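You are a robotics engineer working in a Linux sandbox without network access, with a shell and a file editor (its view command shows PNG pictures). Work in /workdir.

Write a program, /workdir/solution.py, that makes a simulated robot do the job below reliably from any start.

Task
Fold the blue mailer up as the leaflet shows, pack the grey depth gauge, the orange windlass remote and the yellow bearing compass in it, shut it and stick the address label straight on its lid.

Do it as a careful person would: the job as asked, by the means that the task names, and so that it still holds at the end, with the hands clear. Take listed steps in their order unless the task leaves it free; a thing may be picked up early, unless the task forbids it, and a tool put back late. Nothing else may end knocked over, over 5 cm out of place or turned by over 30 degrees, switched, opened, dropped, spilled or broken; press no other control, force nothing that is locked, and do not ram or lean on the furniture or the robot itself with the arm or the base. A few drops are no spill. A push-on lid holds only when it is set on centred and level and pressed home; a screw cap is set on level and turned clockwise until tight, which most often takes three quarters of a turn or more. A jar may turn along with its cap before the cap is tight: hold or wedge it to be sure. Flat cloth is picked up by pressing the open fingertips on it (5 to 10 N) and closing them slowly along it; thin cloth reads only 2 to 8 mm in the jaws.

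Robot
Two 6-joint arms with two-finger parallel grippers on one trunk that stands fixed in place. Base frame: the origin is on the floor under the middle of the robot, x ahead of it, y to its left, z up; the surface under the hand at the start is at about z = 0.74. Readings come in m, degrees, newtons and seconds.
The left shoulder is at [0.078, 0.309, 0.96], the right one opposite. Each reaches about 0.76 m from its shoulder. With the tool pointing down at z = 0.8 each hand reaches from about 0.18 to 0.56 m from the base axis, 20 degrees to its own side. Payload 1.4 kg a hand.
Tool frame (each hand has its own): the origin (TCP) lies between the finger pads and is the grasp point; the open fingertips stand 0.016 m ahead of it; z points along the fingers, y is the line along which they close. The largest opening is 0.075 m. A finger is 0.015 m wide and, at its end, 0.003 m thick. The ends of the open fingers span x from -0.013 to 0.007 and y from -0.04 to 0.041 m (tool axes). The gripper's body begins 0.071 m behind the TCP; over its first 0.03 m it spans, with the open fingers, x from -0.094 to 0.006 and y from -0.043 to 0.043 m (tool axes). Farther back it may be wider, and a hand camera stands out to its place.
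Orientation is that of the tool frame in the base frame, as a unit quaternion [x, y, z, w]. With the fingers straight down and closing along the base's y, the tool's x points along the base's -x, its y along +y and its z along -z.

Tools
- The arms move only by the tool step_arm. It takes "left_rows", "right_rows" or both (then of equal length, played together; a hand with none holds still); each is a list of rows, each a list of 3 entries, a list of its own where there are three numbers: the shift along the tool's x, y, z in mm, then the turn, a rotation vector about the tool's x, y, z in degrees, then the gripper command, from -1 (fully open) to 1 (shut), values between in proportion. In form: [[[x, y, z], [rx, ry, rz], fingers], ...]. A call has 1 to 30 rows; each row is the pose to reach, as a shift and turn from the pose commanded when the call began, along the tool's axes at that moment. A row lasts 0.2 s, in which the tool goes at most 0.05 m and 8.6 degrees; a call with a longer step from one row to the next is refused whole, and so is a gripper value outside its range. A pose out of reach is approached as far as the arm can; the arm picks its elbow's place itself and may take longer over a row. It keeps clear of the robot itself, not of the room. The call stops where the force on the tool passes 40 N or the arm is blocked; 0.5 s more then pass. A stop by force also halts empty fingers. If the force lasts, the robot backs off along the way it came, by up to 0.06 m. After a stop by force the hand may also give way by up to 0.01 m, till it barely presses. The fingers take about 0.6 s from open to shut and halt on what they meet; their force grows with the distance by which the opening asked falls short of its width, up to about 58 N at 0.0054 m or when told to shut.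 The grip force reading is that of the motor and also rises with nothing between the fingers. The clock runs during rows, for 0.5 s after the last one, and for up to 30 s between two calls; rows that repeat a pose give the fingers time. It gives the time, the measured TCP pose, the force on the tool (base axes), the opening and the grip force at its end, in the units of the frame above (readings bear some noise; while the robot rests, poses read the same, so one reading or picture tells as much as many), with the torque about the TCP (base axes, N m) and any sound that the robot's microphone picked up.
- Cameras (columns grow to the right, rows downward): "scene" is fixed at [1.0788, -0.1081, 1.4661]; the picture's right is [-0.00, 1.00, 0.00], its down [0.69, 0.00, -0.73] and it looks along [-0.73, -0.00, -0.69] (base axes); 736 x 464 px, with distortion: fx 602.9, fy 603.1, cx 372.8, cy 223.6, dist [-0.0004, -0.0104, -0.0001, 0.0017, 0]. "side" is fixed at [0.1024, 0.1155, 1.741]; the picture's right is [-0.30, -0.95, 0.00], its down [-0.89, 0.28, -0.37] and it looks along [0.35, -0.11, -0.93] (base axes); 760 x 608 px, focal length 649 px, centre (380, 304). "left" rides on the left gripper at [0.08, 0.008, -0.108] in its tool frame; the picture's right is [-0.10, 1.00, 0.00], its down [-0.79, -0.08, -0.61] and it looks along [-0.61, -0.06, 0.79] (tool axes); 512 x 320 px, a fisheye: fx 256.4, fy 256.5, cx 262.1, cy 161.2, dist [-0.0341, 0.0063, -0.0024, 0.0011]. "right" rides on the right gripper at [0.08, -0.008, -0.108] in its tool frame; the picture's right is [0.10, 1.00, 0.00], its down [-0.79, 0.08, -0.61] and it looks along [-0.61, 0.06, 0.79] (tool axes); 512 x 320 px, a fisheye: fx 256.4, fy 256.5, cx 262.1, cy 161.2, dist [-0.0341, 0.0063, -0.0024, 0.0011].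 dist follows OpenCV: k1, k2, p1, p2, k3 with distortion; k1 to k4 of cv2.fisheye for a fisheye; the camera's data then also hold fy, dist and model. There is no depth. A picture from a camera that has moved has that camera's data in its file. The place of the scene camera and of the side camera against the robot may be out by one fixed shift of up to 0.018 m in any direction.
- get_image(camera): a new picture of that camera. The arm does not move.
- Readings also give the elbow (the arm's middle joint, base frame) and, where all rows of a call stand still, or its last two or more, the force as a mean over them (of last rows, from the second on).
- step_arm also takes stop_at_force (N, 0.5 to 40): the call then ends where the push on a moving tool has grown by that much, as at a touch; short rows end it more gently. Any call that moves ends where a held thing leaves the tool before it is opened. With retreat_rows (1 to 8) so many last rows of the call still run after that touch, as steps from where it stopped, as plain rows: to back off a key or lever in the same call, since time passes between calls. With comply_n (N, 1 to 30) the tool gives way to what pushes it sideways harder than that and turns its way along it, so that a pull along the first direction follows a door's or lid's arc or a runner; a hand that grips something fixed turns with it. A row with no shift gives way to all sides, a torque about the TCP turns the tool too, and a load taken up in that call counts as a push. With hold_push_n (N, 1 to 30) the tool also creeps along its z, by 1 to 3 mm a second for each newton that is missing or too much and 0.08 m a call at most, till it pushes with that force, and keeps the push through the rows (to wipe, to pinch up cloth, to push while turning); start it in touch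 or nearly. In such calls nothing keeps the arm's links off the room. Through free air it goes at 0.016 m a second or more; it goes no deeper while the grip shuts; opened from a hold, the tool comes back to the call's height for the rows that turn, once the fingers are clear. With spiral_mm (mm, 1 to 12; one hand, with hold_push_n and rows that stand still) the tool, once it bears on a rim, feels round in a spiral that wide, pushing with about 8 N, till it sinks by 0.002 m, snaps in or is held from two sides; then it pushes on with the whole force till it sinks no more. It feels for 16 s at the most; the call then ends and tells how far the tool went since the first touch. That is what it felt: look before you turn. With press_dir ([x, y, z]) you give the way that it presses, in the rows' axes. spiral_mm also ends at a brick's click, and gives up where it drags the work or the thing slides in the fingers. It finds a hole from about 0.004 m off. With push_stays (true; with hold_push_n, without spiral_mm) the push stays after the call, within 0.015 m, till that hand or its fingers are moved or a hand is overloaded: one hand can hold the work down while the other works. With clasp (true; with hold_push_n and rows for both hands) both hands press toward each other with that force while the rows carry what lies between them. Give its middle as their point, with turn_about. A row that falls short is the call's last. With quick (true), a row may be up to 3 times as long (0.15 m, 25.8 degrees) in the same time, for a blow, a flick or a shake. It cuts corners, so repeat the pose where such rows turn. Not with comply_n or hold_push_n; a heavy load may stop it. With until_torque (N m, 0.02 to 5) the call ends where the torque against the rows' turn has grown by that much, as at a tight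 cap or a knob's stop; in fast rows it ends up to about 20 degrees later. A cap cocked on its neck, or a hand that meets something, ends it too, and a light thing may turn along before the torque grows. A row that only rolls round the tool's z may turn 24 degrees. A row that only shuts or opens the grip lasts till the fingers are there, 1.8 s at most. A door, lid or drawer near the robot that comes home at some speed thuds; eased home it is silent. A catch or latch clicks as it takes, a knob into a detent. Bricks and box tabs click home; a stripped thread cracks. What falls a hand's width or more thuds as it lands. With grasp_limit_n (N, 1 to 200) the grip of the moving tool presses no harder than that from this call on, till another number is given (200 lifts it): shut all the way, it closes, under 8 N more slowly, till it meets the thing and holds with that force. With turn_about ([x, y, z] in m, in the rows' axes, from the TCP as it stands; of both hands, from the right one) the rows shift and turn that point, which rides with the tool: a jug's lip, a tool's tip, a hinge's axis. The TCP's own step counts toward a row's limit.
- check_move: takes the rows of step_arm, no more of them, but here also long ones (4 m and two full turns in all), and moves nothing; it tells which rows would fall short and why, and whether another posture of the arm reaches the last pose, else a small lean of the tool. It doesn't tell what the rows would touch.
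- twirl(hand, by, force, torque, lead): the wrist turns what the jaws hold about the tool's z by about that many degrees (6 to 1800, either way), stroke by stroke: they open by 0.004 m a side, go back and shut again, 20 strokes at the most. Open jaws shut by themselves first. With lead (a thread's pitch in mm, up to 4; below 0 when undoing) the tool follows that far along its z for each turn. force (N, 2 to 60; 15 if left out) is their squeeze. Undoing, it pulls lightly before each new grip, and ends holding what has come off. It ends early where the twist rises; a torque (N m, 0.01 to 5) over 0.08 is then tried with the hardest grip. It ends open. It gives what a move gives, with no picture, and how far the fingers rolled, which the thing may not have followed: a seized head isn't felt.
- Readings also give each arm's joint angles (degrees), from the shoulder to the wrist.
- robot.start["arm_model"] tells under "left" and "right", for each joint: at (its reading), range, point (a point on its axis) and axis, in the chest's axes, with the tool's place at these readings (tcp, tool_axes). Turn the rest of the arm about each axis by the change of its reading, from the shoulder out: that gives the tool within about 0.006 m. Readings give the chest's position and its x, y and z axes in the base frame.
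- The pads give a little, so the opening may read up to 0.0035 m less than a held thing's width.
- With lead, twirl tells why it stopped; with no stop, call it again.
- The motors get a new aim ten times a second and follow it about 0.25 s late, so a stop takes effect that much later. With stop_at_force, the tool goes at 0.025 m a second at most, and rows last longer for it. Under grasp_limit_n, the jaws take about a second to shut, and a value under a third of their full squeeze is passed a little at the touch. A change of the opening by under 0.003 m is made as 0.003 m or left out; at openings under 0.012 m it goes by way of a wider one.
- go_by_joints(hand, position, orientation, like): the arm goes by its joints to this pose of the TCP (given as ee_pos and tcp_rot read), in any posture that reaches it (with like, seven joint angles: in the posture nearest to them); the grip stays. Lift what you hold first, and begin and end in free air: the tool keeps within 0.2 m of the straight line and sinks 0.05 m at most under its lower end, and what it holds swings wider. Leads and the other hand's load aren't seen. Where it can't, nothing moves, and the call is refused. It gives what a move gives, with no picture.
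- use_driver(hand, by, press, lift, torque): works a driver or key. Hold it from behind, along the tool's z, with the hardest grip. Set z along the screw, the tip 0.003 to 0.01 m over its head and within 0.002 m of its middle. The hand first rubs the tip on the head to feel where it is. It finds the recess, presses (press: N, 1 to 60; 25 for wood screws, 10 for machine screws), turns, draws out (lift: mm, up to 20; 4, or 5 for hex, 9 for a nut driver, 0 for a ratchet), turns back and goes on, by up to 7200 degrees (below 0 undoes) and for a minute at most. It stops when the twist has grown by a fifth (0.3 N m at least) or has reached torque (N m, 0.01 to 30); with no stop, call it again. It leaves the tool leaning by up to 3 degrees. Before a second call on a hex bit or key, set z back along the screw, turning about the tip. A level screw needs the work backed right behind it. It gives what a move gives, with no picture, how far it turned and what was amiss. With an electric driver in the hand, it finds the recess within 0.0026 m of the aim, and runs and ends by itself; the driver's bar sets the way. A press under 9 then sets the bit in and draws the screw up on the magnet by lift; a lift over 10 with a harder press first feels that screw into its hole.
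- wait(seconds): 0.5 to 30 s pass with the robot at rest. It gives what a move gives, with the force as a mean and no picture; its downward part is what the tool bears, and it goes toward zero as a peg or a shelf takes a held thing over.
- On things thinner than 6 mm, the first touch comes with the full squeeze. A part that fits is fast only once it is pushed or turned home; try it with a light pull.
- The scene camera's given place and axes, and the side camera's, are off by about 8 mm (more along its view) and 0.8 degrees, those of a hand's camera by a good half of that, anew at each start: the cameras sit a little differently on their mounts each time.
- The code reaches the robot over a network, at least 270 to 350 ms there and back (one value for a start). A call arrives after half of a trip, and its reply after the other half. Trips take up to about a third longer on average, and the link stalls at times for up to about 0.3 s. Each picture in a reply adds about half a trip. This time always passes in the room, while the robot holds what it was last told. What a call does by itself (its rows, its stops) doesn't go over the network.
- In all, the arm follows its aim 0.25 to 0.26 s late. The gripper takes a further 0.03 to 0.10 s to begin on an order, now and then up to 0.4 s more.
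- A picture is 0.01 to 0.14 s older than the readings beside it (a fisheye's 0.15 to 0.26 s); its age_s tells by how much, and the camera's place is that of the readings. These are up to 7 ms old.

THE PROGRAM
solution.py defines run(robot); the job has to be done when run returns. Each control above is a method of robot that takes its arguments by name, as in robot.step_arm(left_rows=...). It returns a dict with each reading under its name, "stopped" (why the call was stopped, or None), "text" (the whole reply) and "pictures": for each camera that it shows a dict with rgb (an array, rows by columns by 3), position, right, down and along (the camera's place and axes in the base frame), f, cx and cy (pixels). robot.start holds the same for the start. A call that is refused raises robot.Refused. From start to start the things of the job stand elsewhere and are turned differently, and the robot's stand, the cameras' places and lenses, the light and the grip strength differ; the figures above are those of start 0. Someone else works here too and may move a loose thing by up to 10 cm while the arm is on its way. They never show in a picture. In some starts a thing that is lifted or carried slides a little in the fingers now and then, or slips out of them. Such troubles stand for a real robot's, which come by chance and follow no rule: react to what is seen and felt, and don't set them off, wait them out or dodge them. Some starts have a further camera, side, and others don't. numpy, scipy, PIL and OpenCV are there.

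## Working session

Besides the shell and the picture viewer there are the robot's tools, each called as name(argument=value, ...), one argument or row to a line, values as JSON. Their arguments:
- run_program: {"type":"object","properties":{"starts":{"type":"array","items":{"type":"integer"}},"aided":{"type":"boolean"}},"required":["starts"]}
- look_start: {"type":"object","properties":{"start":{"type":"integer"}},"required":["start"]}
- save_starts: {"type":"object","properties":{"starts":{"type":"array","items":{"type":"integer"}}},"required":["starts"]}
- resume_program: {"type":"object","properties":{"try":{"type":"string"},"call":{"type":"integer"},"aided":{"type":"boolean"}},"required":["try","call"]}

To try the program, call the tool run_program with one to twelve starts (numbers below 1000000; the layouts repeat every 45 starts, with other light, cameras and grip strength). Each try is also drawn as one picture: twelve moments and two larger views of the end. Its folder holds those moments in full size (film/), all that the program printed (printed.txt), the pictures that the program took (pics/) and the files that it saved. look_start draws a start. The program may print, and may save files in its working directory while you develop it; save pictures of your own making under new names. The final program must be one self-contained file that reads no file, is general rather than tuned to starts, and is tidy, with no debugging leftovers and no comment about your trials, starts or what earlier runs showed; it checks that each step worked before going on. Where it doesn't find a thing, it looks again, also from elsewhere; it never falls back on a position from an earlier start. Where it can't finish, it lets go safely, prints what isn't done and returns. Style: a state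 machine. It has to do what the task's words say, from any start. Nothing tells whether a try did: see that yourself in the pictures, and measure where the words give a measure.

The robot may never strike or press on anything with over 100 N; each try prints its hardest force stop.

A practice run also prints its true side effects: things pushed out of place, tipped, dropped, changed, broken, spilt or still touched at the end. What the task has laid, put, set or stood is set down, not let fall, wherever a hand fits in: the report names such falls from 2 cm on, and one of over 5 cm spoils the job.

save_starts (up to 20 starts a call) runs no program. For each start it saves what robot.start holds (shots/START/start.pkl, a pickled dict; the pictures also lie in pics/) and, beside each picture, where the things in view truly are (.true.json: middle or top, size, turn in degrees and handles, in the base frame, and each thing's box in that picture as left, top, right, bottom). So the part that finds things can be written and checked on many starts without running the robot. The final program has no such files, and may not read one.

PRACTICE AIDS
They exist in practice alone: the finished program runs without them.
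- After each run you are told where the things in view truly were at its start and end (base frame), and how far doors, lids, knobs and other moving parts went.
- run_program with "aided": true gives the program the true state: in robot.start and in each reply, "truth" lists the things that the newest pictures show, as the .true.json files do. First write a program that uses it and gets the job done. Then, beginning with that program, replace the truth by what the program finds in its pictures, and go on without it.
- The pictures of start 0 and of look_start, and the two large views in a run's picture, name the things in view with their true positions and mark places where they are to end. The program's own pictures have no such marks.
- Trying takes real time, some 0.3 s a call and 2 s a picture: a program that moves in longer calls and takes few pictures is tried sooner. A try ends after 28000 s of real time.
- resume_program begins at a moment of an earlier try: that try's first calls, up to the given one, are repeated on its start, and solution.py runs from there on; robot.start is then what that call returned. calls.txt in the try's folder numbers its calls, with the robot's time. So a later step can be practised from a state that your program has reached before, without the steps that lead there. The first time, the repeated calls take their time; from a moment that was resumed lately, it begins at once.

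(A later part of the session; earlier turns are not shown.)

```bash
cd /workdir/dev; cat p70_job.py
```

```text
# ---------------------------------------------------------------- the job

LABELLING = [(-0.028, 0.028), (-100, 100), (0, 40), EITHER, EITHER, (8, 40)]


class Job(Hands):
    """The states of the job. Each either finds its work done or does one step of it, and names the next state."""

    def __init__(self, robot):
        super().__init__(robot)
        self.places = {}  # of the board, the leaflet, the label and the items that are not packed
        self.packed, self.labelled, self.front_top = [], False, 148
        self.grip = None   # the tool's pose in the frame of what it carries
        self.taken = None  # the manoeuvre with which that was picked up

    def note(self, name, place):
        """Keeps a thing's place, and the hands away from it."""
        self.places[name] = place
        if name == 'board':
            foot = on_table(spot_of(place) - (0, 0, 180 * round(yaw_of(place) / 180)))
            self.places[name] = shift(0, 0, BOARD_TOP - TABLE) @ foot
            self.room.add(name, foot, (*BOARD.half, BOARD_TOP - TABLE))
            self.room.add('basket', foot @ shift(0.07, 0.25, 0), (0.23, 0.15, 0.1))
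        elif name == 'leaflet':
            self.room.add(name, place @ shift(-0.003, 0, 0) @ LEAFLET_BOX, (0.1, 0.23, 0.16))
        elif name == 'label':
            self.room.add('feeder', on_table(spot_of(place @ shift(FEEDER[0], 0, 0))), (0.06, 0.06, FEEDER_TOP - TABLE))
            self.room.add(name, place, (*LABEL.half, 0.001))
        else:
            self.room.add(name, place, (*ITEMS[name].half, ITEMS[name].height))

    def over_mailer(self, place, beyond=0.0):
        return depth_inside('floor', carry(inverse(self.mailer.place), place[:3, 3])) > -beyond

    def ground_at(self, place):
        """The level and the shades of what an item would lie on there."""
        if (abs(carry(inverse(self.places['board']), place[:3, 3])[:2]) < BOARD.half).all():
            return BOARD_TOP, ('green',)
        if self.over_mailer(place):
            return TABLE + CARD, ('blue',)
        return TABLE, GROUND

    def sight(self, name, views):
        """Looks for a thing where it was, then round about, then everywhere; tells whether the views show it."""
        shape, level = {'board': (BOARD, BOARD_TOP), 'label': (LABEL, FEEDER_TOP)}.get(name) or (ITEMS[name], BOARD_TOP)

        def guesses():
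            if name in self.places:
                yield self.places[name].copy()
            for known in [name] + ['board'] * (name in ITEMS):
                if known in self.places:
                    x, y = self.places[known][:2, 3]
                    yield search(views, shape, level, region=(x - 0.16, x + 0.16, y - 0.14, y + 0.14))[0]
            yield search(views, shape, level)[0]

        for place in guesses():
            other = ('dark', 'wood') if name == 'label' else None
            if name in ITEMS:
                place[2, 3], other = self.ground_at(place)
            place, match = refine(views, shape, place, (0.01, 0.01, 10), self.random, card=self.mailer.frames(), other=other)
            if match > 0.42 and not (name == 'label' and self.over_mailer(place, 0.03)):
                self.note(name, place)
                return True
        return False

    def seek_out(self, name, hand, point=None):
        """Looks for a thing from near where it was, and if need be from other places."""
        point = self.places[name][:3, 3] if point is None else point
        for wander in (0, 0.04, 0.1, 0.2):
            view = self.behold(hand, point + wander * unit(self.random.normal(size=3) * (1, 1, 0)))
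            if self.sight(name, [view] + (self.eyes.views(*self.eyes.fixed) if wander else [])):
                return
        raise Setback(f'the {name} is not to be seen')

    def approach(self, name, errand):
        """Takes a hand to the start of its errand at a loose thing, looks at that again, and gives the manoeuvre."""
        first, before = errand()['hover'][0], self.places[name]
        self.travel(errand.hand, first.pose, first.told)
        seen = self.sight(name, self.eyes.views(errand.hand, 'scene'))
        way, angle = apart(before, self.places[name])
        if not seen or way > 0.012 or angle > 10:
            raise Setback(f'the {name} is not where it was')
        self.room.remove(name)
        steps = errand()
        self.motion.move(errand.hand, steps['hover'])
        self.motion.settle([errand.hand])
        return steps

    def check_grip(self, shape, views, doubt, sag=np.eye(4)):
        """Looks how a thing lies in the fingers, in which it may have slid; tells whether the views show it there."""
        expected = self.arms[self.carrier].pose @ inverse(self.grip) @ sag
        place, match = refine(views, shape, expected, doubt, self.random)
        way, angle = apart(expected, place)
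        if match > 0.42 and (way > 0.004 or angle > 3):
            self.grip = inverse(place) @ expected @ self.grip
        return match > 0.3

    def left_to_do(self):
        done = {'fold the mailer up': len(self.locked) == 2} | {f'pack the {name}': name in self.packed for name in ITEMS}
        done |= {'shut the lid': self.mailer is not None and self.mailer.folds['lid'] > 84, 'stick the label on': self.labelled}
        return [step for step in done if not done[step]]

    def give_up(self):
        """Puts back what a hand carries, and takes both hands away."""
        with contextlib.suppress(Setback):
            if self.carrier:
                hand, steps, self.carrier = self.carrier, self.taken, None
                self.travel(hand, steps['lift'][-1].pose, 0)
                self.motion.move(hand, steps['lift'][::-1] + steps['shut'] + 2 * steps['enter'] + steps['hover'], speed=0.012, slips=3)
        with contextlib.suppress(Setback):
            self.cramped = True
            self.recover()

    def survey(self):
        self.find_blank()
        self.calibrate()
        return 'find the things'

    def find_things(self):
        middle, fixed = self.mailer.place[:3, 3], self.eyes.views(*self.eyes.fixed)
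        ahead = [self.behold(hand, middle + (0.33, 0.1 * s, 0), unit(2 * X - Z), 0.1) for hand, s in SIDE.items()]
        aside = {hand: middle + (0.17, 0.31 * s, 0) for hand, s in SIDE.items()}
        views = self.look(ahead + [self.behold(hand, aside[hand], radius=0.1) for hand in SIDE] + fixed).views
        leaflet, score = search(views[:4], LEAFLET, TABLE, 0.003, 2, yaws=(-14, 15),
                                region=(middle[0] + 0.22, middle[0] + 0.55, middle[1] - 0.45, middle[1] + 0.45))
        if score > 0.45:
            self.note('leaflet', leaflet)
        for name in ('board', 'label', *ITEMS):
            hand = 'right' if name == 'label' else 'left'
            if not self.sight(name, views):
                self.seek_out(name, hand, self.places['board'][:3, 3] if name in ITEMS else aside[hand])
        self.wish = vector(0.385, min(self.places['board'][1, 3] - 0.34, -0.06), 5)
        return 'crease the flaps'

    def crease_flaps(self):
        """Creases the inner walls, so that a finger fits under them, and stands the back ears up."""
        folds = self.mailer.folds
        inners = [side + ' inner' for side in SIDE if folds[side + ' inner'] < 9]
        ears = sorted((side + ' back ear' for side in ('right', 'left') if folds[side + ' back ear'] < 76), key=lambda name: -folds[name])
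        for name in inners:
            if not ears or (folds[ears[0]] < 6 and self.choose(self.pinching(name, (-0.012, 0.012)))[0] > TIGHT):
                self.pinch(name, (-0.012, 0.012))
                return 'crease the flaps'
        if not ears:
            return 'lift the back'
        if folds[ears[0]] < 6:
            self.pinch(max(ears, key=lambda name: min(self.choose(self.pinching(name, (0.075, 0.104)))[0], ROOMY)), (0.075, 0.104))
        else:
            self.push_over(ears[0], (0.075, 0.104), 148, 15)
        return 'crease the flaps'

    def hoisting(self, tops, end=None):
        return [option for top in tops for side in ('right', 'left')
                for option in self.cranking(side + ' back ear', 'back', [top], BACK_EAR_GRIP, [side], end)]

    def lift_back(self):
        """Creases the back wall, which lifts the lid off the table."""
        back = self.mailer.folds['back']
        if back > 41:
            return 'fold the front'
        self.crank_over('back', self.hoisting([90, 84] if back > 18 else [90, 84, 58]), dict.fromkeys(['back'] + self.handles(), 3))
        return 'lift the back'

    def fold_front(self):
        front = self.mailer.folds['front']
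        if front > 85.5:
            return 'fold the ears'
        if front < 17:
            self.pinch('front', (-0.085, 0.085))
        else:
            self.front_top = min(self.front_top + (88 - front) / 0.6, 156) if front > 70 else 148
            self.push_over('front', (-0.085, 0.085), self.front_top, 21)
        return 'fold the front'

    def fold_ears(self):
        for name in [side + part for part in (' front ear', ' back ear') for side in ('right', 'left')]:
            angle, along = self.mailer.folds[name], (-0.112, -0.085) if 'front' in name else (0.085, 0.112)
            if not 76 < angle < 97:
                options = self.cranking(name, name, [147 if angle < 90 else 86], [along, (0.02, 0.045), (-130, 130), EITHER],
                                        hands_for(name), 85)
                self.crank_over(name, options, {name: 3}, 25)
                return 'fold the ears'
        return 'lock the walls'

    def hoist_back(self):
        """One hand raises the back wall by its ear and holds it, so that the other can roll the far side wall in."""
        top = 89.5 - 0.4 * self.mailer.folds['lid']
        options = [[hoist, self.raising(side, {'back': 90}), self.rolling(side, {'back': 90, side + ' outer': 45})]
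                   for hoist, in self.hoisting([top], top) for side in [OTHER[hoist.hand]]]
        options.sort(key=lambda option: -self.mailer.folds[option[1].hand + ' outer'] // 25)
        worker, steps = self.begin(options, self.bearing_down(), dict.fromkeys(['back'] + self.handles(), 3))
        hand, last = worker.hand, steps['work'][-1]
        self.grasp(hand, steps, 200)
        self.unsure = {'back': (30, 90)}
        self.motion.move(hand, steps['work'])
        hold = Step(last.pose, CARD, -8 * Z, told=0, moment=last.moment)
        self.motion.move(hand, [hold] * 2)
        self.mailer = self.mailer.folded({'back': 88})
        self.let_go()
        self.look(self.eyes.views(OTHER[hand], 'scene'), doubts={'back': 3, 'lid': 3})
        if self.mailer.folds['back'] < 84:
            raise Setback('the back wall is not upright')
        self.hoist, self.unsure = (hand, hold, steps['leave']), {}
        return 'lock the walls'

    def lock_walls(self):
        if self.locked:
            self.wish = vector(0.37, min(self.places['board'][1, 3] - 0.23, 0), 0)
        if len(self.locked) == 2:
            return 'fetch an item'
        if not self.locked and not self.hoist:
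            return 'hoist the back'
        side = OTHER[self.locked[0] if self.locked else self.hoist[0]]
        outer, top, inner = (self.mailer.folds[name] for name in wall_parts(side))
        if outer > 82 and top + inner > 165:
            self.seat_side(side)
        elif outer > 30:
            self.roll_side(side)
        elif inner < 42:
            self.raise_side(side)
        else:
            options = self.cranking(side + ' inner', side + ' outer', (86, 72), INNER_GRIP, [side])
            self.crank_over(side + ' outer', options, {side + ' inner': 3}, 25)
        return 'lock the walls'

    @property
    def item(self):
        """The item that is to be packed next."""
        return next((name for name in ITEMS if name not in self.packed), None)

    def laying(self, grip, cant, spin):
        shape = ITEMS[self.item]
        slot = self.mailer.place @ shift(*SLOTS[self.item], CARD) @ frame(turn(Z, spin if shape.turns == 1 else 90 + 90 * sign(spin)))
        return lay(self.mailer, shape, slot, grip, cant)

    def fetch_item(self):
        name = self.item
        if self.carrier:
            return 'lay the item'
        if name is None:
            return 'fold the lid flaps'
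        self.park('right')
        self.seek_out(name, 'left')
        self.room.remove(name)
        if self.over_mailer(self.places[name]):
            self.packed.append(name)
            return 'fetch an item'
        shape, round_one = ITEMS[name], ITEMS[name].turns == 1
        along = 0.4 * shape.half[0] * (not round_one)
        bounds = [(-along, along), (-45, 45), EITHER, (-180, 180) if round_one else (-32, 32), (-8, 8)]

        def taking(place, *p):
            return take(self.mailer, shape, place, item_grip(shape, *p[:3]), *p[3:])

        def packing(*p):
            return fetching(taking(self.places[name], *p[:5]), self.laying(item_grip(shape, *p[:3]), *p[5:]))

        def nudging(times):
            def build(face, offset, length, *p):
                after, steps = nudge(self.mailer, shape, self.places[name], face, offset, length, *p[:3])
                low = moved_balls(shift(0, 0, 0.02) @ after, item_balls(shape) - (0, 0, 0.009, 0))
                steps.margins = [self.room.gaps(low).min(-1) / 0.004 + 1]
                return fetching(steps, taking(nudge(self.mailer, shape, self.places[name], face, offset, times * length, *p[:3])[0], *p[3:]))
            return Errand('left', build, [(0, 3.99), (-0.75, 0.75), (0.015, 0.04)] + ANY_LEAN + bounds)

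        if self.choose(either(SIDE, lambda *p: taking(self.places[name], *p), bounds))[0] < 0.3:
            pusher = self.roomiest(map(nudging, (1, 2, 3)), self.parked('right'), 0.2)
            if pusher.margin > 0.05:
                steps = self.approach(name, pusher)
                self.motion.move('left', steps['enter'] + steps['work'] + steps['leave'], speed=0.006)
                self.note(name, nudge(self.mailer, shape, self.places[name], *pusher.numbers[:6])[0])
                return 'fetch an item'
        worker = self.prepare(either(SIDE, packing, bounds + [(-12, 12), (-180, 180)]))[0]
        self.park(OTHER[worker.hand])
        steps = self.approach(name, worker)
        self.grasp(worker.hand, steps, 25, 2 * shape.half[1] - 0.008)
        self.carrier, self.taken, self.grip = worker.hand, steps, item_grip(shape, *worker.numbers[:3])
        self.motion.move(worker.hand, steps['lift'], speed=0.015)
        return 'lay the item'

    def lay_item(self):
        name, hand = self.item, self.carrier
        if not hand:
            return 'fetch an item'
        shape = ITEMS[name]
        if self.arms[hand].opening < 2 * shape.half[1] - 0.008:
            print(f'The {name} has slipped out of the fingers.')
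            self.carrier = None
            return 'fetch an item'
        self.park(OTHER[hand])
        worker = self.plan(Errand(hand, lambda *p: self.laying(self.grip, *p), [(-12, 12), (-180, 180)]), self.posture(OTHER[hand]))
        self.arrive(worker, held=moved_balls(inverse(self.grip), item_balls(shape)))
        self.check_grip(shape, [self.eyes.last[hand]], (0.025, 0.001, 1))
        steps = worker()
        self.motion.move(hand, steps['hover'] + steps['lower'], speed=0.012)
        self.carrier, self.places[name] = None, shift(0, 0, CARD) @ on_table(spot_of(steps['lower'][-1].pose @ inverse(self.grip)))
        self.motion.move(hand, steps['leave'], speed=0.012, slips=3)
        return 'fetch an item'

    def fold_lid_flaps(self):
        folds = self.mailer.folds
        for name in ('right wing', 'left wing'):
            if folds[name] < 35:
                options = self.cranking(name, name, (110, 98), [(0.15, 0.235), (0.015, 0.048), (-100, 100), EITHER], [name.split()[0]], gap=0.018)
                self.crank_over(name, options, {name: 3, 'lid': 3})
                return 'fold the lid flaps'
            if folds[name] < 83:
                self.squeeze_over(name, 158)
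                return 'fold the lid flaps'
        if folds['tuck'] > 36:
            return 'shut the lid'
        options = self.cranking('tuck', 'tuck', (90, 80), [(-0.08, 0.08), (0.012, 0.05), (-110, 110), EITHER], SIDE, gap=0.018)
        self.crank_over('tuck', options, {'tuck': 3, 'lid': 3})
        return 'fold the lid flaps'

    def labelling(self):
        def build(across, askew, pitch, flip, about, slope):
            shut = self.mailer.folded({'lid': 90, 'tuck': 90})
            steps = fetching(peel(shut, self.places['label'], across, askew, pitch, flip),
                             apply_label(shut, label_held(across, askew, pitch, flip), about, slope))
            steps.liking = steps.liking - (pitch / 50) ** 2 - (askew / 150) ** 2
            return steps

        self.room.remove('label')
        return Errand('right', build, LABELLING)

    def shut_lid(self):
        """One hand stands behind the mailer while the other one shuts it."""
        lid, tuck = self.mailer.folds['lid'], self.mailer.folds['tuck']
        if lid > 84 and tuck > 80:
            return 'clear away' if self.labelled else 'peel the label'
        if lid > 56:
            return 'open the lid' if lid + tuck < 165 else 'press the lid'

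        def backing(worker):
            states, along = self.states_of(worker), worker.numbers[0]
            return [Errand(OTHER[worker.hand], lambda *p: backstop(states(), *p), [(along - 0.012, along + 0.012)] + ANY_LEAN)]

        options = either(SIDE, lambda *p: shut(self.mailer, *p), [(-0.03, 0.03), (0.022, 0.04), (-15, 20), (-40, 40), EITHER])
        worker, steps = self.begin([option + [self.labelling()] for option in options], backing, {'tuck': 2, 'lid': 3})
        hand, self.unsure = worker.hand, {'lid': (0, 92), 'tuck': (40, 110)}
        self.motion.move(hand, steps['enter'], speed=0.012, grasp_limit_n=200)
        self.motion.move(hand, steps['tip'], speed=0.008)
        self.mailer = steps['tip'][-1].card
        self.motion.follow({hand: steps['lead']}, 0.003, speed=0.005, slips=3)
        self.mailer = self.mailer.folded({'lid': 88, 'tuck': 92})
        self.motion.move(hand, steps['press'], speed=0.006, rate=3, slips=3)
        self.motion.wait(10)
        self.motion.move(hand, steps['leave'], speed=0.01)
        self.let_go()
        self.check_lid()
        return 'shut the lid'

    def check_lid(self):
        """Looks at the mailer's front from both sides, where a tuck that has missed its place would stand out."""
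        front = carry(self.mailer.place, (-0.07, 0, 0.05))
        views = [self.behold(hand, front, turned(self.mailer.place, unit(-SIDE[hand] * Y - 0.8 * Z))) for hand in SIDE]
        guesses = [self.mailer.folded({'lid': lid, 'tuck': tuck}) for lid in range(50, 91, 4) for tuck in (45, 55, 65, 176 - 0.95 * lid)]
        self.mailer = guesses[coverage(self.look(views, 0.005, 2).views, guesses).argmax()]
        self.look(views, doubts={'lid': 4, 'tuck': 5 * (self.mailer.folds['tuck'] < 70)})
        self.unsure = {}

    def press_lid(self):
        worker, steps = self.begin(either(SIDE, lambda *p: press_home(self.mailer, *p), [(-0.04, 0.04)] + ANY_LEAN), doubts={'lid': 3})
        self.unsure = {'lid': (50, 92)}
        self.motion.move(worker.hand, steps['press'], speed=0.006)
        self.motion.wait(10)
        self.motion.move(worker.hand, steps['leave'], speed=0.01)
        self.check_lid()
        return 'shut the lid'

    def open_lid(self):
        """Lifts a lid that has come down with its tuck outside."""
        options = self.cranking('tuck', 'lid', [40], [(-0.08, 0.08), (0.012, 0.05), (-130, 130), EITHER], SIDE, 40, 0.018)
        worker, steps = self.begin(options, doubts={'lid': 3, 'tuck': 3})
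        self.grasp(worker.hand, steps)
        self.unsure = {'lid': (30, 92)}
        self.motion.move(worker.hand, steps['work'] + steps['leave'], speed=0.01, slips=3)
        self.verify(worker.hand, {'lid': 40})
        return 'shut the lid'

    def peel_label(self):
        if self.carrier:
            return 'lay the label'
        self.park('left')
        self.seek_out('label', 'right')
        worker = self.prepare([[self.labelling()]])[0]
        steps = self.approach('label', worker)
        self.motion.move('right', steps['enter'], speed=0.01)
        self.motion.settle(['right'])
        self.motion.move('right', steps['shut'], grasp_limit_n=200)
        self.carrier, self.taken, self.grip = 'right', steps, label_held(*worker.numbers[:4])
        self.motion.move('right', steps['lift'], speed=0.006)
        return 'lay the label'

    def lay_label(self):
        if not self.carrier:
            return 'press the label'
        self.park('left')
        worker = self.plan(Errand('right', lambda *p: apply_label(self.mailer, self.grip, *p), LABELLING[4:]), self.posture('left'))
        self.travel('right', shift(0, 0, 0.02) @ worker()['hover'][0].pose, 0, moved_balls(inverse(self.grip), LABEL_BALLS))
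        sag = label_point(LABEL_DROOP)
        label = self.arms['right'].pose @ inverse(self.grip) @ sag
        views = self.look([self.behold('left', label[:3, 3], -label[:3, 2], 0.04), self.eyes.view('scene')]).views
        if not self.check_grip(LABEL, views, (0.012, 0.02, 25), sag) and self.sight('label', self.eyes.views(*self.eyes.fixed)):
            print('The label is still on the feeder.')
            self.carrier = None
            return 'peel the label'
        steps = worker()
        self.motion.move('right', steps['hover'])
        self.motion.settle(['right'])
        self.motion.move('right', steps['lower'], speed=0.006)
        self.carrier = None
        self.motion.move('right', [step for step in steps['leave'] for _ in range(2)], speed=0.006, slips=3)
        return 'press the label'

    def press_label(self):
        self.park('left')
        spot = self.mailer.place @ shift(*LABEL_SPOT)
        views = self.look([self.behold('right', spot[:3, 3]), self.eyes.view('scene')]).views
        place, match = refine(views, LABEL, self.mailer.place @ shift(*LABEL_SPOT), (0.02, 0.02, 15), self.random, other=('blue',))
        if match < 0.42:
            print('The label is not on the lid.')
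            return 'peel the label'
        on_lid = inverse(self.mailer.place) @ place
        worker, steps = self.begin(either(('right', 'left'), lambda *p: dab(self.mailer, self.mailer.place @ on_lid, *p), [EITHER, (-30, 30)]))
        self.motion.move(worker.hand, steps['work'] + steps['leave'], speed=0.012)
        self.labelled = True
        self.check_lid()
        return 'shut the lid'

    def clear_away(self):
        for hand in SIDE:
            self.park(hand)
        return 'done'


# state: (what it does, how often it may be entered)
STATES = {
    'survey': (Job.survey, 4),
    'find the things': (Job.find_things, 4),
    'crease the flaps': (Job.crease_flaps, 18),
    'lift the back': (Job.lift_back, 8),
    'fold the front': (Job.fold_front, 14),
    'fold the ears': (Job.fold_ears, 10),
    'hoist the back': (Job.hoist_back, 6),
    'lock the walls': (Job.lock_walls, 24),
    'fetch an item': (Job.fetch_item, 28),
    'lay the item': (Job.lay_item, 12),
    'fold the lid flaps': (Job.fold_lid_flaps, 14),
    'shut the lid': (Job.shut_lid, 10),
    'press the lid': (Job.press_lid, 3),
    'open the lid': (Job.open_lid, 3),
    'peel the label': (Job.peel_label, 5),
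    'lay the label': (Job.lay_label, 4),
    'press the label': (Job.press_label, 4),
    'clear away': (Job.clear_away, 3),
}
```

```bash
cd /workdir/dev; cat p60_hands.py
```

```text
# ---------------------------------------------------------------- choosing hands and places, and doing the folds

ROOMY, TIGHT = 0.7, 0.45
EITHER = (-1, 1)
ANY_LEAN = [(-180, 180), (-50, 50), (-45, 45)]
BACK_EAR_GRIP = [(0.08, 0.115), (0.02, 0.047), (-90, 120), EITHER]
WALL_GRIP = [(-0.042, 0.03), (0.022, 0.045), (-46, 46), EITHER]
FRONT_GRIP = [(-0.08, 0.08), (0.022, 0.04), (-46, 46), EITHER]
ANY_PUSH = [(0.016, 0.022)] + 2 * [(-180, 180), (-58, 58), (-45, 45)]
INNER_GRIP = [(-0.045, 0.045), (0.025, 0.052), (-100, 100), EITHER]
ROLL = [(-0.03, 0.025), (-45, 10), (14, 30)]
SEAT = [(-0.02, 0.02), EITHER, (-25, 25), (-14, 14), (0.004, 0.05)]


def card_balls(mailer):
    """The mailer's cut edges as balls in its own frame."""
    index = np.flatnonzero(SAMPLE_CUT & ~SAMPLE_SLIT)[::2]
    points = carry(mailer.at(np.eye(4)).frames()[SAMPLE_PANEL[index]], vector(*SAMPLE_PLACE[index].T, CARD / 2))
    return vector(*points.T, CARD / 2)


def hands_for(name):
    """Both hands, first the one on that panel's side."""
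    return ('left', 'right') if name.startswith('left') else ('right', 'left')


def either(hands, build, bounds):
    """The options to do one errand with one of these hands."""
    return [[Errand(hand, build, bounds)] for hand in hands]


class Hands(Workplace):
    """Plans manoeuvres and carries them out.

    An option is a list of errands: the first is to be done now, the others must be possible at the same place.
    """

    def __init__(self, robot):
        super().__init__(robot)
        self.wish = None        # the spot where the mailer had best lie
        self.cramped = False    # whether the last errand found no room, so that another spot is to be tried
        self.unsure = {}        # ranges of the folds that were worked on and are not yet measured
        self.letting_go = None  # the hand that helps with one errand, and its steps to leave the mailer
        self.hoist = None       # the hand that holds the back wall up, its step to do so, and its steps to leave
        self.carrier = None     # the hand that carries an item or the label

    def free_hands(self, first='left'):
        busy = self.hoist[0] if self.hoist else self.carrier
        return [hand for hand in (first, OTHER[first]) if hand != busy]

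    def states_of(self, worker):
        """A function that gives the states through which a worker takes the mailer, wherever that then lies."""
        folds = [step.card.folds for step in worker().steps][::-2]
        return lambda: [self.mailer] + [self.mailer.folded(state) for state in folds[::-1]]

    def bearing_down(self, press=15):
        """Makes the errands on which the other hand could hold the mailer still for a worker."""
        def hold(worker):
            pushes, states, hand = worker().steps, self.states_of(worker), OTHER[worker.hand]
            if not self.locked:
                return [Errand(hand, lambda *p: bear_down(states(), pushes, press, *p), [
                    (-0.05, 0.06 if self.mailer.folds['back'] > 3 else 0.24), (-0.16, 0.16), (-180, 180), (-40, 40), (0.035, 0.07)])]
            side = hand if hand in self.locked else self.locked[0]
            return [Errand(hand, lambda *p: wall_grip(states(), side, 12, *p), WALL_GRIP),
                    Errand(hand, lambda *p: wall_grip(states(), 'front', 10, *p), FRONT_GRIP)][:len(self.locked)]
        return hold

    def roomiest(self, errands, other, enough=ROOMY):
        """The plan for the first of the errands that has room, else the best one."""
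        plans = []
        for errand in errands:
            plans.append(self.plan(errand, other))
            if plans[-1].margin > enough:
                break
        return max(plans, key=lambda plan: plan.margin)

    def team(self, errand, hold):
        """The least margin and the plans of a worker and its helper, who take turns to make room for each other."""
        teams, other = [], None
        for attempt in range(3):
            worker = self.plan(errand, other)
            if worker.margin < 0 and other is None:
                return worker.margin, worker, None
            helper = self.roomiest(hold(worker), self.sweep(worker))
            teams.append((min(worker.margin, helper.margin), worker, helper))
            if helper.margin > min(teams[0][1].margin - 0.01, ROOMY) and worker.margin > min(teams[0][1].margin - 0.15, ROOMY):
                break
            other = self.sweep(self.roomiest(hold(worker), self.sweep(worker, 0.08)) if attempt == 0 else helper)
        return max(teams, key=lambda team: team[0])

    def choose(self, options, hold=None):
        """The least margin, the errand and the helper's errand of the first option that has room, else of the best."""
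        best = (-np.inf,)
        for errand, *others in options:
            if hold:
                margin, worker, helper = self.team(errand, hold)
            else:
                worker, helper = self.plan(errand, self.parked(OTHER[errand.hand])), None
                margin = worker.margin
            margin = min([margin] + [self.plan(other).margin for other in others if margin > 0])
            best = max(best, (margin, worker, helper), key=lambda choice: choice[0])
            if margin > ROOMY:
                break
        return best

    def station(self, errands):
        """The errands' least margin with the mailer at the spot that suits them best, and that spot."""
        balls, back, start = card_balls(self.mailer), inverse(self.mailer.place), spot_of(self.mailer.place)
        cuts = np.cumsum([3] + [len(errand.bounds) for errand in errands[:-1]])
        lack = min(self.room.gaps(moved_balls(self.mailer.place, balls)).min(), 0)

        def margins(tries):
            spots, *numbers = np.split(tries, cuts, 1)
            places, halfway = on_table(spots), on_table((spots + start) / 2)
            return np.column_stack(
                [self.room.gaps(moved_balls(places, balls)).min(1) / 0.008,
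                 (self.room.gaps(moved_balls(halfway, balls)).min(1) - lack) / 0.008 + 1.5]
                + [self.margins(errand.hand, errand.build(*own.T), None, places @ back) for errand, own in zip(errands, numbers)])

        wish = self.wish + self.cramped * self.random.uniform(-1, 1, 3) * (0.04, 0.05, 25)
        bounds = [(0.26, 0.44), (wish[1] - 0.12, wish[1] + 0.1), (-35, 30)]
        best = optimise(lambda tries: merit(margins(tries), -size((tries[:, :3] - wish) / (0.15, 0.5, 80))),
                        *zip(*bounds + [bound for errand in errands for bound in errand.bounds]), self.random, 360, 8)[0]
        return margins(best[None]).min(), best[:3]

    def way_to(self, spot):
        """Places through which the mailer can slide to a spot, or None."""
        balls, start, share = card_balls(self.mailer), spot_of(self.mailer.place), np.linspace(0, 1, 13)[:, None]

        def places(bends):
            bulge = bends[..., None, :3] * (1 - share) + bends[..., None, 3:] * share
            return on_table(start + share * (spot - start) + 4 * share * (1 - share) * bulge * (0.05, 0.05, 20))

        ends = self.room.gaps(moved_balls(on_table([start, spot]), balls)).min(1)
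        wanted = np.minimum(0.006, np.minimum(ends[0] + 0.01 * share, ends[1] + 0.01 * (1 - share)))[:, 0]

        def lack(bends):
            return np.maximum(wanted - self.room.gaps(moved_balls(places(bends), balls)).min(-1), 0).max(-1)

        bends = np.zeros(6)
        if lack(bends) > 0.001:
            bends = optimise(lambda tries: -lack(tries) - 0.0005 * size(tries), [-1] * 6, [1] * 6, self.random, 60, 6)[0]
        return list(places(bends)[2::2]) if lack(bends) < 0.005 else None

    def handles(self):
        """The standing flaps by which the mailer can be slid before it has a finished wall."""
        return [side + ' back ear' for side in ('right', 'left') if 65 < self.mailer.folds[side + ' back ear'] < 110]

    def slide(self, spot):
        """Slides the mailer to a spot, by a finished wall or else by a standing ear; tells whether it could."""
        way = self.way_to(spot)
        if way is None:
            return False

        def states():
            raised = [shift(0, 0, 0.002) @ place for place in [self.mailer.place] + way]
            return [self.mailer] + [self.mailer.at(place) for place in raised + way[-1:]]

        options = [option for side in self.locked for option in either(
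            hands_for(side), lambda *p, side=side: wall_grip(states(), side, 0, *p), WALL_GRIP)]
        options = options or [option for name in self.handles() for option in either(
            hands_for(name), lambda *p, name=name: crank(self.mailer, name, [name], states(), [], 0, *p), BACK_EAR_GRIP)]
        margin, worker, _ = self.choose(options)
        if margin < 0.15:
            return False
        self.park(OTHER[worker.hand])
        steps = self.arrive(worker)
        self.grasp(worker.hand, steps)
        self.motion.move(worker.hand, steps['work'][:-1], speed=0.012, rate=3)
        self.motion.settle([worker.hand])
        self.mailer = steps['work'][-1].card
        self.motion.move(worker.hand, steps['work'][-1:] + steps['leave'], speed=0.015, slips=3)
        self.look(self.eyes.views(worker.hand, 'scene'), 0.007, 3)
        return True

    def prepare(self, options, hold=None):
        """Plans an errand and its helper, if need be after sliding the mailer to where there is room for them."""
        margin, worker, helper = self.choose(options, hold)
        if margin < TIGHT and (self.locked or self.handles()) and self.mailer.folds['lid'] < 60:
            stations = []
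            for errands in options:
                stations.append(self.station(errands))
                if stations[-1][0] > ROOMY:
                    break
            for better, spot in sorted(stations, key=lambda station: -station[0]):
                if better > margin + 0.1 and self.slide(spot):
                    margin, worker, helper = self.choose(options, hold)
                    break
        self.cramped = margin < 0.05
        if self.cramped:
            raise Setback('there is no room for the hands')
        return worker, helper

    def arrive(self, errand, doubts=(), held=None):
        """Takes a hand to the start of its errand, looks at the mailer again, and gives the manoeuvre."""
        first, before = errand()['hover'][0], self.mailer.place
        self.travel(errand.hand, first.pose, first.told, held)
        self.look(self.eyes.views(errand.hand, 'scene'), doubts=doubts)
        way, angle = apart(before, self.mailer.place)
        if way > 0.012 or angle > 5:
            raise Setback('the mailer has moved')
        steps = errand()
        self.motion.move(errand.hand, steps['hover'])
        self.motion.settle([errand.hand])
        return steps

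    def grasp(self, hand, steps, force=25, thinnest=0.001):
        self.motion.move(hand, steps['enter'], speed=0.012)
        for limit in sorted({25, force}) if steps['shut'] else ():
            self.motion.move(hand, steps['shut'], grasp_limit_n=limit)
            if self.arms[hand].opening < thinnest:
                raise Setback('the fingers hold nothing')

    def begin(self, options, hold=None, doubts=()):
        """Plans one of the options, sets the helper on if it has one, and takes the worker to its start."""
        if self.hoist:
            worker = self.roomiest([errand for errand, *_ in options if errand.hand != self.hoist[0]], self.posture(self.hoist[0]))
            if worker.margin < 0.05:
                self.cramped = True
                raise Setback('there is no room beside the hand that holds the back wall')
            return worker, self.arrive(worker, doubts)
        worker, helper = self.prepare(options, hold)
        self.park(worker.hand if helper else OTHER[worker.hand])
        if helper:
            steps = self.arrive(helper)
            self.grasp(helper.hand, steps)
            self.motion.move(helper.hand, steps['work'][-1], speed=0.008)
            self.letting_go = helper.hand, steps['leave']
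        return worker, self.arrive(worker, doubts)

    def let_go(self):
        if self.letting_go:
            (hand, steps), self.letting_go = self.letting_go, None
            self.motion.move(hand, steps, speed=0.015, slips=3)

    def lower_hoist(self):
        if self.hoist:
            (hand, _, steps), self.hoist = self.hoist, None
            self.letting_go = hand, steps
        self.let_go()

    def verify(self, hand, expected):
        """Lets go of the mailer and measures the folds that were worked on."""
        self.mailer = self.mailer.folded(expected)
        self.let_go()
        self.measure(self.free_hands(hand), self.unsure)
        self.unsure = {}

    def withdraw(self, hand):
        """Frees a hand from whatever it was doing, far enough for its fingers to be clear of a wall between them."""
        arm, card = self.arms[hand], self.mailer.frames()
        pose, squeezing = arm.pose, arm.grip < arm.opening - 0.0008
        opening = min(arm.opening + 0.018, OPEN) if squeezing else arm.opening

        def margin(tool):
            joints, stretch = arm.true.solve(tool)
            margins = self.room.margins(Posture(arm, joints, opening), card, self.posture(OTHER[hand]))
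            return min(margins.min(), stretch / 5, 1.3)

        if squeezing or arm.load.any() or margin(pose) < 1.3 or carry(pose, (0, 0, TIP))[2] < TABLE + 0.075:
            ways = [length * unit(Z * up - pose[:3, 2]) for length in (0.08, 0.045) for up in (0, 0.6, 3)]
            away = max((shift(*way) @ pose for way in ways), key=margin)
            self.motion.move(hand, [Step(pose, opening)] * 3 + [Step(away, opening)], speed=0.012, slips=3, grasp_limit_n=200)

    def recover(self):
        """After a setback: takes the hands away and looks how things stand."""
        if self.mailer is None:
            return
        helper, self.letting_go = self.letting_go and self.letting_go[0], None
        if self.hoist and (self.cramped or self.arms[self.hoist[0]].opening < 0.001):
            helper, self.hoist = self.hoist[0], None
            self.unsure['back'] = (30, 90)
        if self.hoist:
            self.motion.move(*self.hoist[:2], speed=0.008, slips=3)
        free = self.free_hands(OTHER[helper or 'right'])
        for hand in free:
            self.withdraw(hand)
        for hand in free:
            self.park(hand)
        if self.eyes.calibrated:
            middle = carry(self.mailer.place, 0.03 * Z)
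            self.look([self.behold(free[self.random.integers(len(free))], middle), self.eyes.view('scene')], 0.01, 4,
                      ranges=self.unsure)
            self.measure(free, self.unsure)
            self.unsure = {}

    def pinch(self, name, along):
        """Creases a flat flap, so that its edge stands off the table."""
        worker, steps = self.begin(self.pinching(name, along))
        hand, rest = worker.hand, self.mailer.folds[name]
        self.unsure = {name: (0, 40)}
        self.motion.move(hand, steps['land'], speed=0.006)
        self.motion.move(hand, steps['squeeze'], grasp_limit_n=8)
        for part in (steps['lift'][:4], steps['lift'][4:]):
            self.motion.move(hand, part, grasp_limit_n=8, rate=3)
        caught = self.arms[hand].opening > 1.5 * steps['lift'][0].told
        self.motion.wait(10 if caught else 0.5)
        self.motion.move(hand, steps['leave'], grasp_limit_n=200, slips=3)
        self.verify(hand, {name: 0.6 * (rest + worker.numbers[3]) - 7 if caught else rest})

    def pinching(self, name, along):
        return either(hands_for(name), lambda *p: edge_pinch(self.mailer, name, *p), [along, EITHER, (-35, 35), (31, 50)])

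    def push_over(self, name, along, top, press):
        """Pushes a creased flap far over, so that it springs back to upright."""
        def states():
            angles = [angle for angle in (35, 55, 75, 95, 115, 130, 139) if self.mailer.folds[name] + 5 < angle < top - 3]
            return [self.mailer] + [self.mailer.folded({name: angle}) for angle in angles + [top, 0.595 * top]]

        worker, steps = self.begin(either(hands_for(name), lambda *p: push(states(), name, name, *p), [along] + ANY_PUSH),
                                   self.bearing_down(press), {name: 3})
        hand, ears = worker.hand, [side + ' front ear' for side in SIDE if name == 'front']
        self.unsure = {name: (0, 105)} | dict.fromkeys(ears, (-25, -5))
        self.motion.move(hand, steps['enter'], speed=0.012)
        boost = self.motion.bear(hand, steps['fold'], speed=0.008)
        self.motion.follow({hand: [steps['fold'][-1].boosted(boost)]}, speed=0.008)
        self.motion.wait(12)
        self.motion.move(hand, [step.boosted(min(boost, 1)) for step in steps['leave']], speed=0.015)
        self.verify(hand, {name: 0.595 * top} | dict.fromkeys(ears, -14))

    def cranking(self, name, crease, tops, bounds, hands, end=None, gap=0.022):
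        """The options to crank a crease by a flap. A flap that leads another crease is held a little farther in,
        because card that is bent back does not spring back."""
        def build(top, *grip):
            mailer = self.mailer.folded({name: self.mailer.folds[name] + 7 * (name != crease)})
            return stroke(mailer, name, crease, top, springs_to(top) if end is None else end, 5 * (name != crease), *grip, gap=gap)

        return [option for top in tops for option in either(hands, lambda *p, top=top: build(top, *p), bounds)]

    def crank_over(self, crease, options, doubts, force=200):
        worker, steps = self.begin(options, self.bearing_down(), doubts)
        hand, top = worker.hand, steps['work'][-1].card.folds[crease]
        self.grasp(hand, steps, force)
        rest = self.mailer.folds[crease]
        self.unsure = {crease: (min(rest, top) - 10, max(rest, 0.6 * top) + 6)}
        self.motion.move(hand, steps['work'])
        self.motion.wait(10)
        self.motion.move(hand, steps['ease'] + steps['leave'], speed=0.02, slips=3)
        self.verify(hand, {crease: top if top < rest else max(0.59 * top - (7 if crease == 'back' else 2), rest)})

    def squeeze_over(self, name, top):
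        """Folds a wing far over against the lid, so that it springs back to square."""
        def build(*p):
            return squeeze([self.mailer] + bending(self.mailer, {name: top}, {name: springs_to(top)}), name, *p)

        worker, steps = self.begin(either(hands_for(name), build, [(0.185, 0.215), (0.04, 0.048), (-75, 75), (0, 25), EITHER]),
                                   self.bearing_down(), {name: 3, 'lid': 3})
        hand, count = worker.hand, 1 + int(np.argmax([step.card.folds[name] for step in steps['fold']]))
        self.unsure = {name: (30, 110)}
        self.motion.move(hand, steps['enter'], speed=0.012)
        self.motion.move(hand, steps['fold'][:count], speed=0.008, slips=3, grasp_limit_n=200)
        self.motion.wait(10)
        self.motion.move(hand, steps['fold'][count:] + steps['leave'], speed=0.012, slips=3)
        self.verify(hand, {name: 0.58 * top})

    def raising(self, side, folds=()):
        def states():
            mailer = self.mailer.folded(dict(folds))
            rest = np.array([mailer.folds[name] for name in wall_parts(side)])
            bends = [(angle, rest[1] + 5 * give, rest[2] + 11 * give) for angle, give in
                     ((7, 0.4), (18, 0.8), (32, 1), (48, 1), (64, 1), (80, 1), (88, 1)) if angle > rest[0] + 4]
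            return [mailer] + [mailer.folded(dict(zip(wall_parts(side), bend))) for bend in bends + [(48, *rest[1:])]]

        return Errand(side, lambda *p: push(states(), side + ' inner', side + ' outer', *p), [(-0.035, 0.035)] + ANY_PUSH)

    def rolling(self, side, folds=()):
        return Errand(side, lambda *p: roll(self.mailer.folded(dict(folds)), side, *p), ROLL)

    def raise_side(self, side):
        """Creases a side wall by pushing its inner wall up."""
        outer, top, inner = wall_parts(side)
        steps = self.begin([[self.raising(side)]], self.bearing_down(), {inner: 3})[1]
        self.unsure = {outer: (0, 70), inner: (0, 80)}
        self.motion.move(side, steps['enter'], speed=0.012)
        self.motion.move(side, steps['fold'], speed=0.008)
        self.motion.wait(4)
        self.motion.move(side, steps['leave'], speed=0.015)
        self.verify(side, {outer: 45, inner: self.mailer.folds[inner] + 2})

    def roll_side(self, side):
        outer, top, inner = wall_parts(side)
        steps = self.begin([[self.rolling(side)]], self.bearing_down(), {outer: 3, inner: 3})[1]
        self.unsure, clicks = {outer: (30, 90), inner: (10, 110)}, self.motion.clicks
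        self.motion.move(side, steps['enter'] + steps['bend'][:3], speed=0.01, grasp_limit_n=200)
        self.motion.follow({side: steps['bend'][3:]}, 0.004, speed=0.006, slips=3)
        self.mailer = self.mailer.folded({top: 54})
        self.motion.follow({side: steps['comb']}, 0.004, speed=0.006, slips=3)
        self.motion.wait(8)
        self.motion.follow({side: steps['squeeze']}, 0.003, speed=0.004, slips=3)
        for shut in (steps['shut'][:2], steps['shut'][2:]):
            if self.motion.clicks == clicks:
                self.motion.move(side, shut, slips=3, grasp_limit_n=40)
        for step in steps['drag']:
            if self.motion.clicks == clicks:
                self.motion.move(side, [step] * 2, speed=0.002, slips=3, grasp_limit_n=6)
        self.motion.move(side, steps['leave'], speed=0.012, slips=3, grasp_limit_n=200)
        self.check_lock(side, clicks)

    def seat_side(self, side):
        clicks, options = self.motion.clicks, either(hands_for(side), lambda *p: seat(self.mailer, side, *p), SEAT)
        worker, steps = self.begin(options, doubts={side + ' outer': 2})
        self.unsure = {side + ' outer': (30, 90), side + ' inner': (10, 110)}
        self.motion.move(worker.hand, steps['enter'], speed=0.008)
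        for step in steps['work']:
            self.motion.move(worker.hand, [step] * 2, speed=0.003)
        self.motion.move(worker.hand, steps['leave'], speed=0.01)
        self.check_lock(side, clicks)

    def check_lock(self, side, clicks):
        """Takes a wall as locked if its tabs have clicked, and else measures how it stands."""
        standing = dict(zip(wall_parts(side), (90, 82, 98)))
        if self.motion.clicks == clicks:
            self.verify(side, standing)
            if self.mailer.folds[side + ' outer'] < 82:
                self.mailer = self.mailer.folded({side + ' top': 54, side + ' inner': 62})
            return
        self.locked.append(side)
        self.unsure = {}
        self.mailer = self.mailer.folded(standing | dict.fromkeys(ears_of(side), 90) | {'front': 88.5, 'back': 89})
        self.lower_hoist()
        self.look(self.eyes.views(*SIDE, 'scene'), 0.008, 4, {'lid': 3})
```

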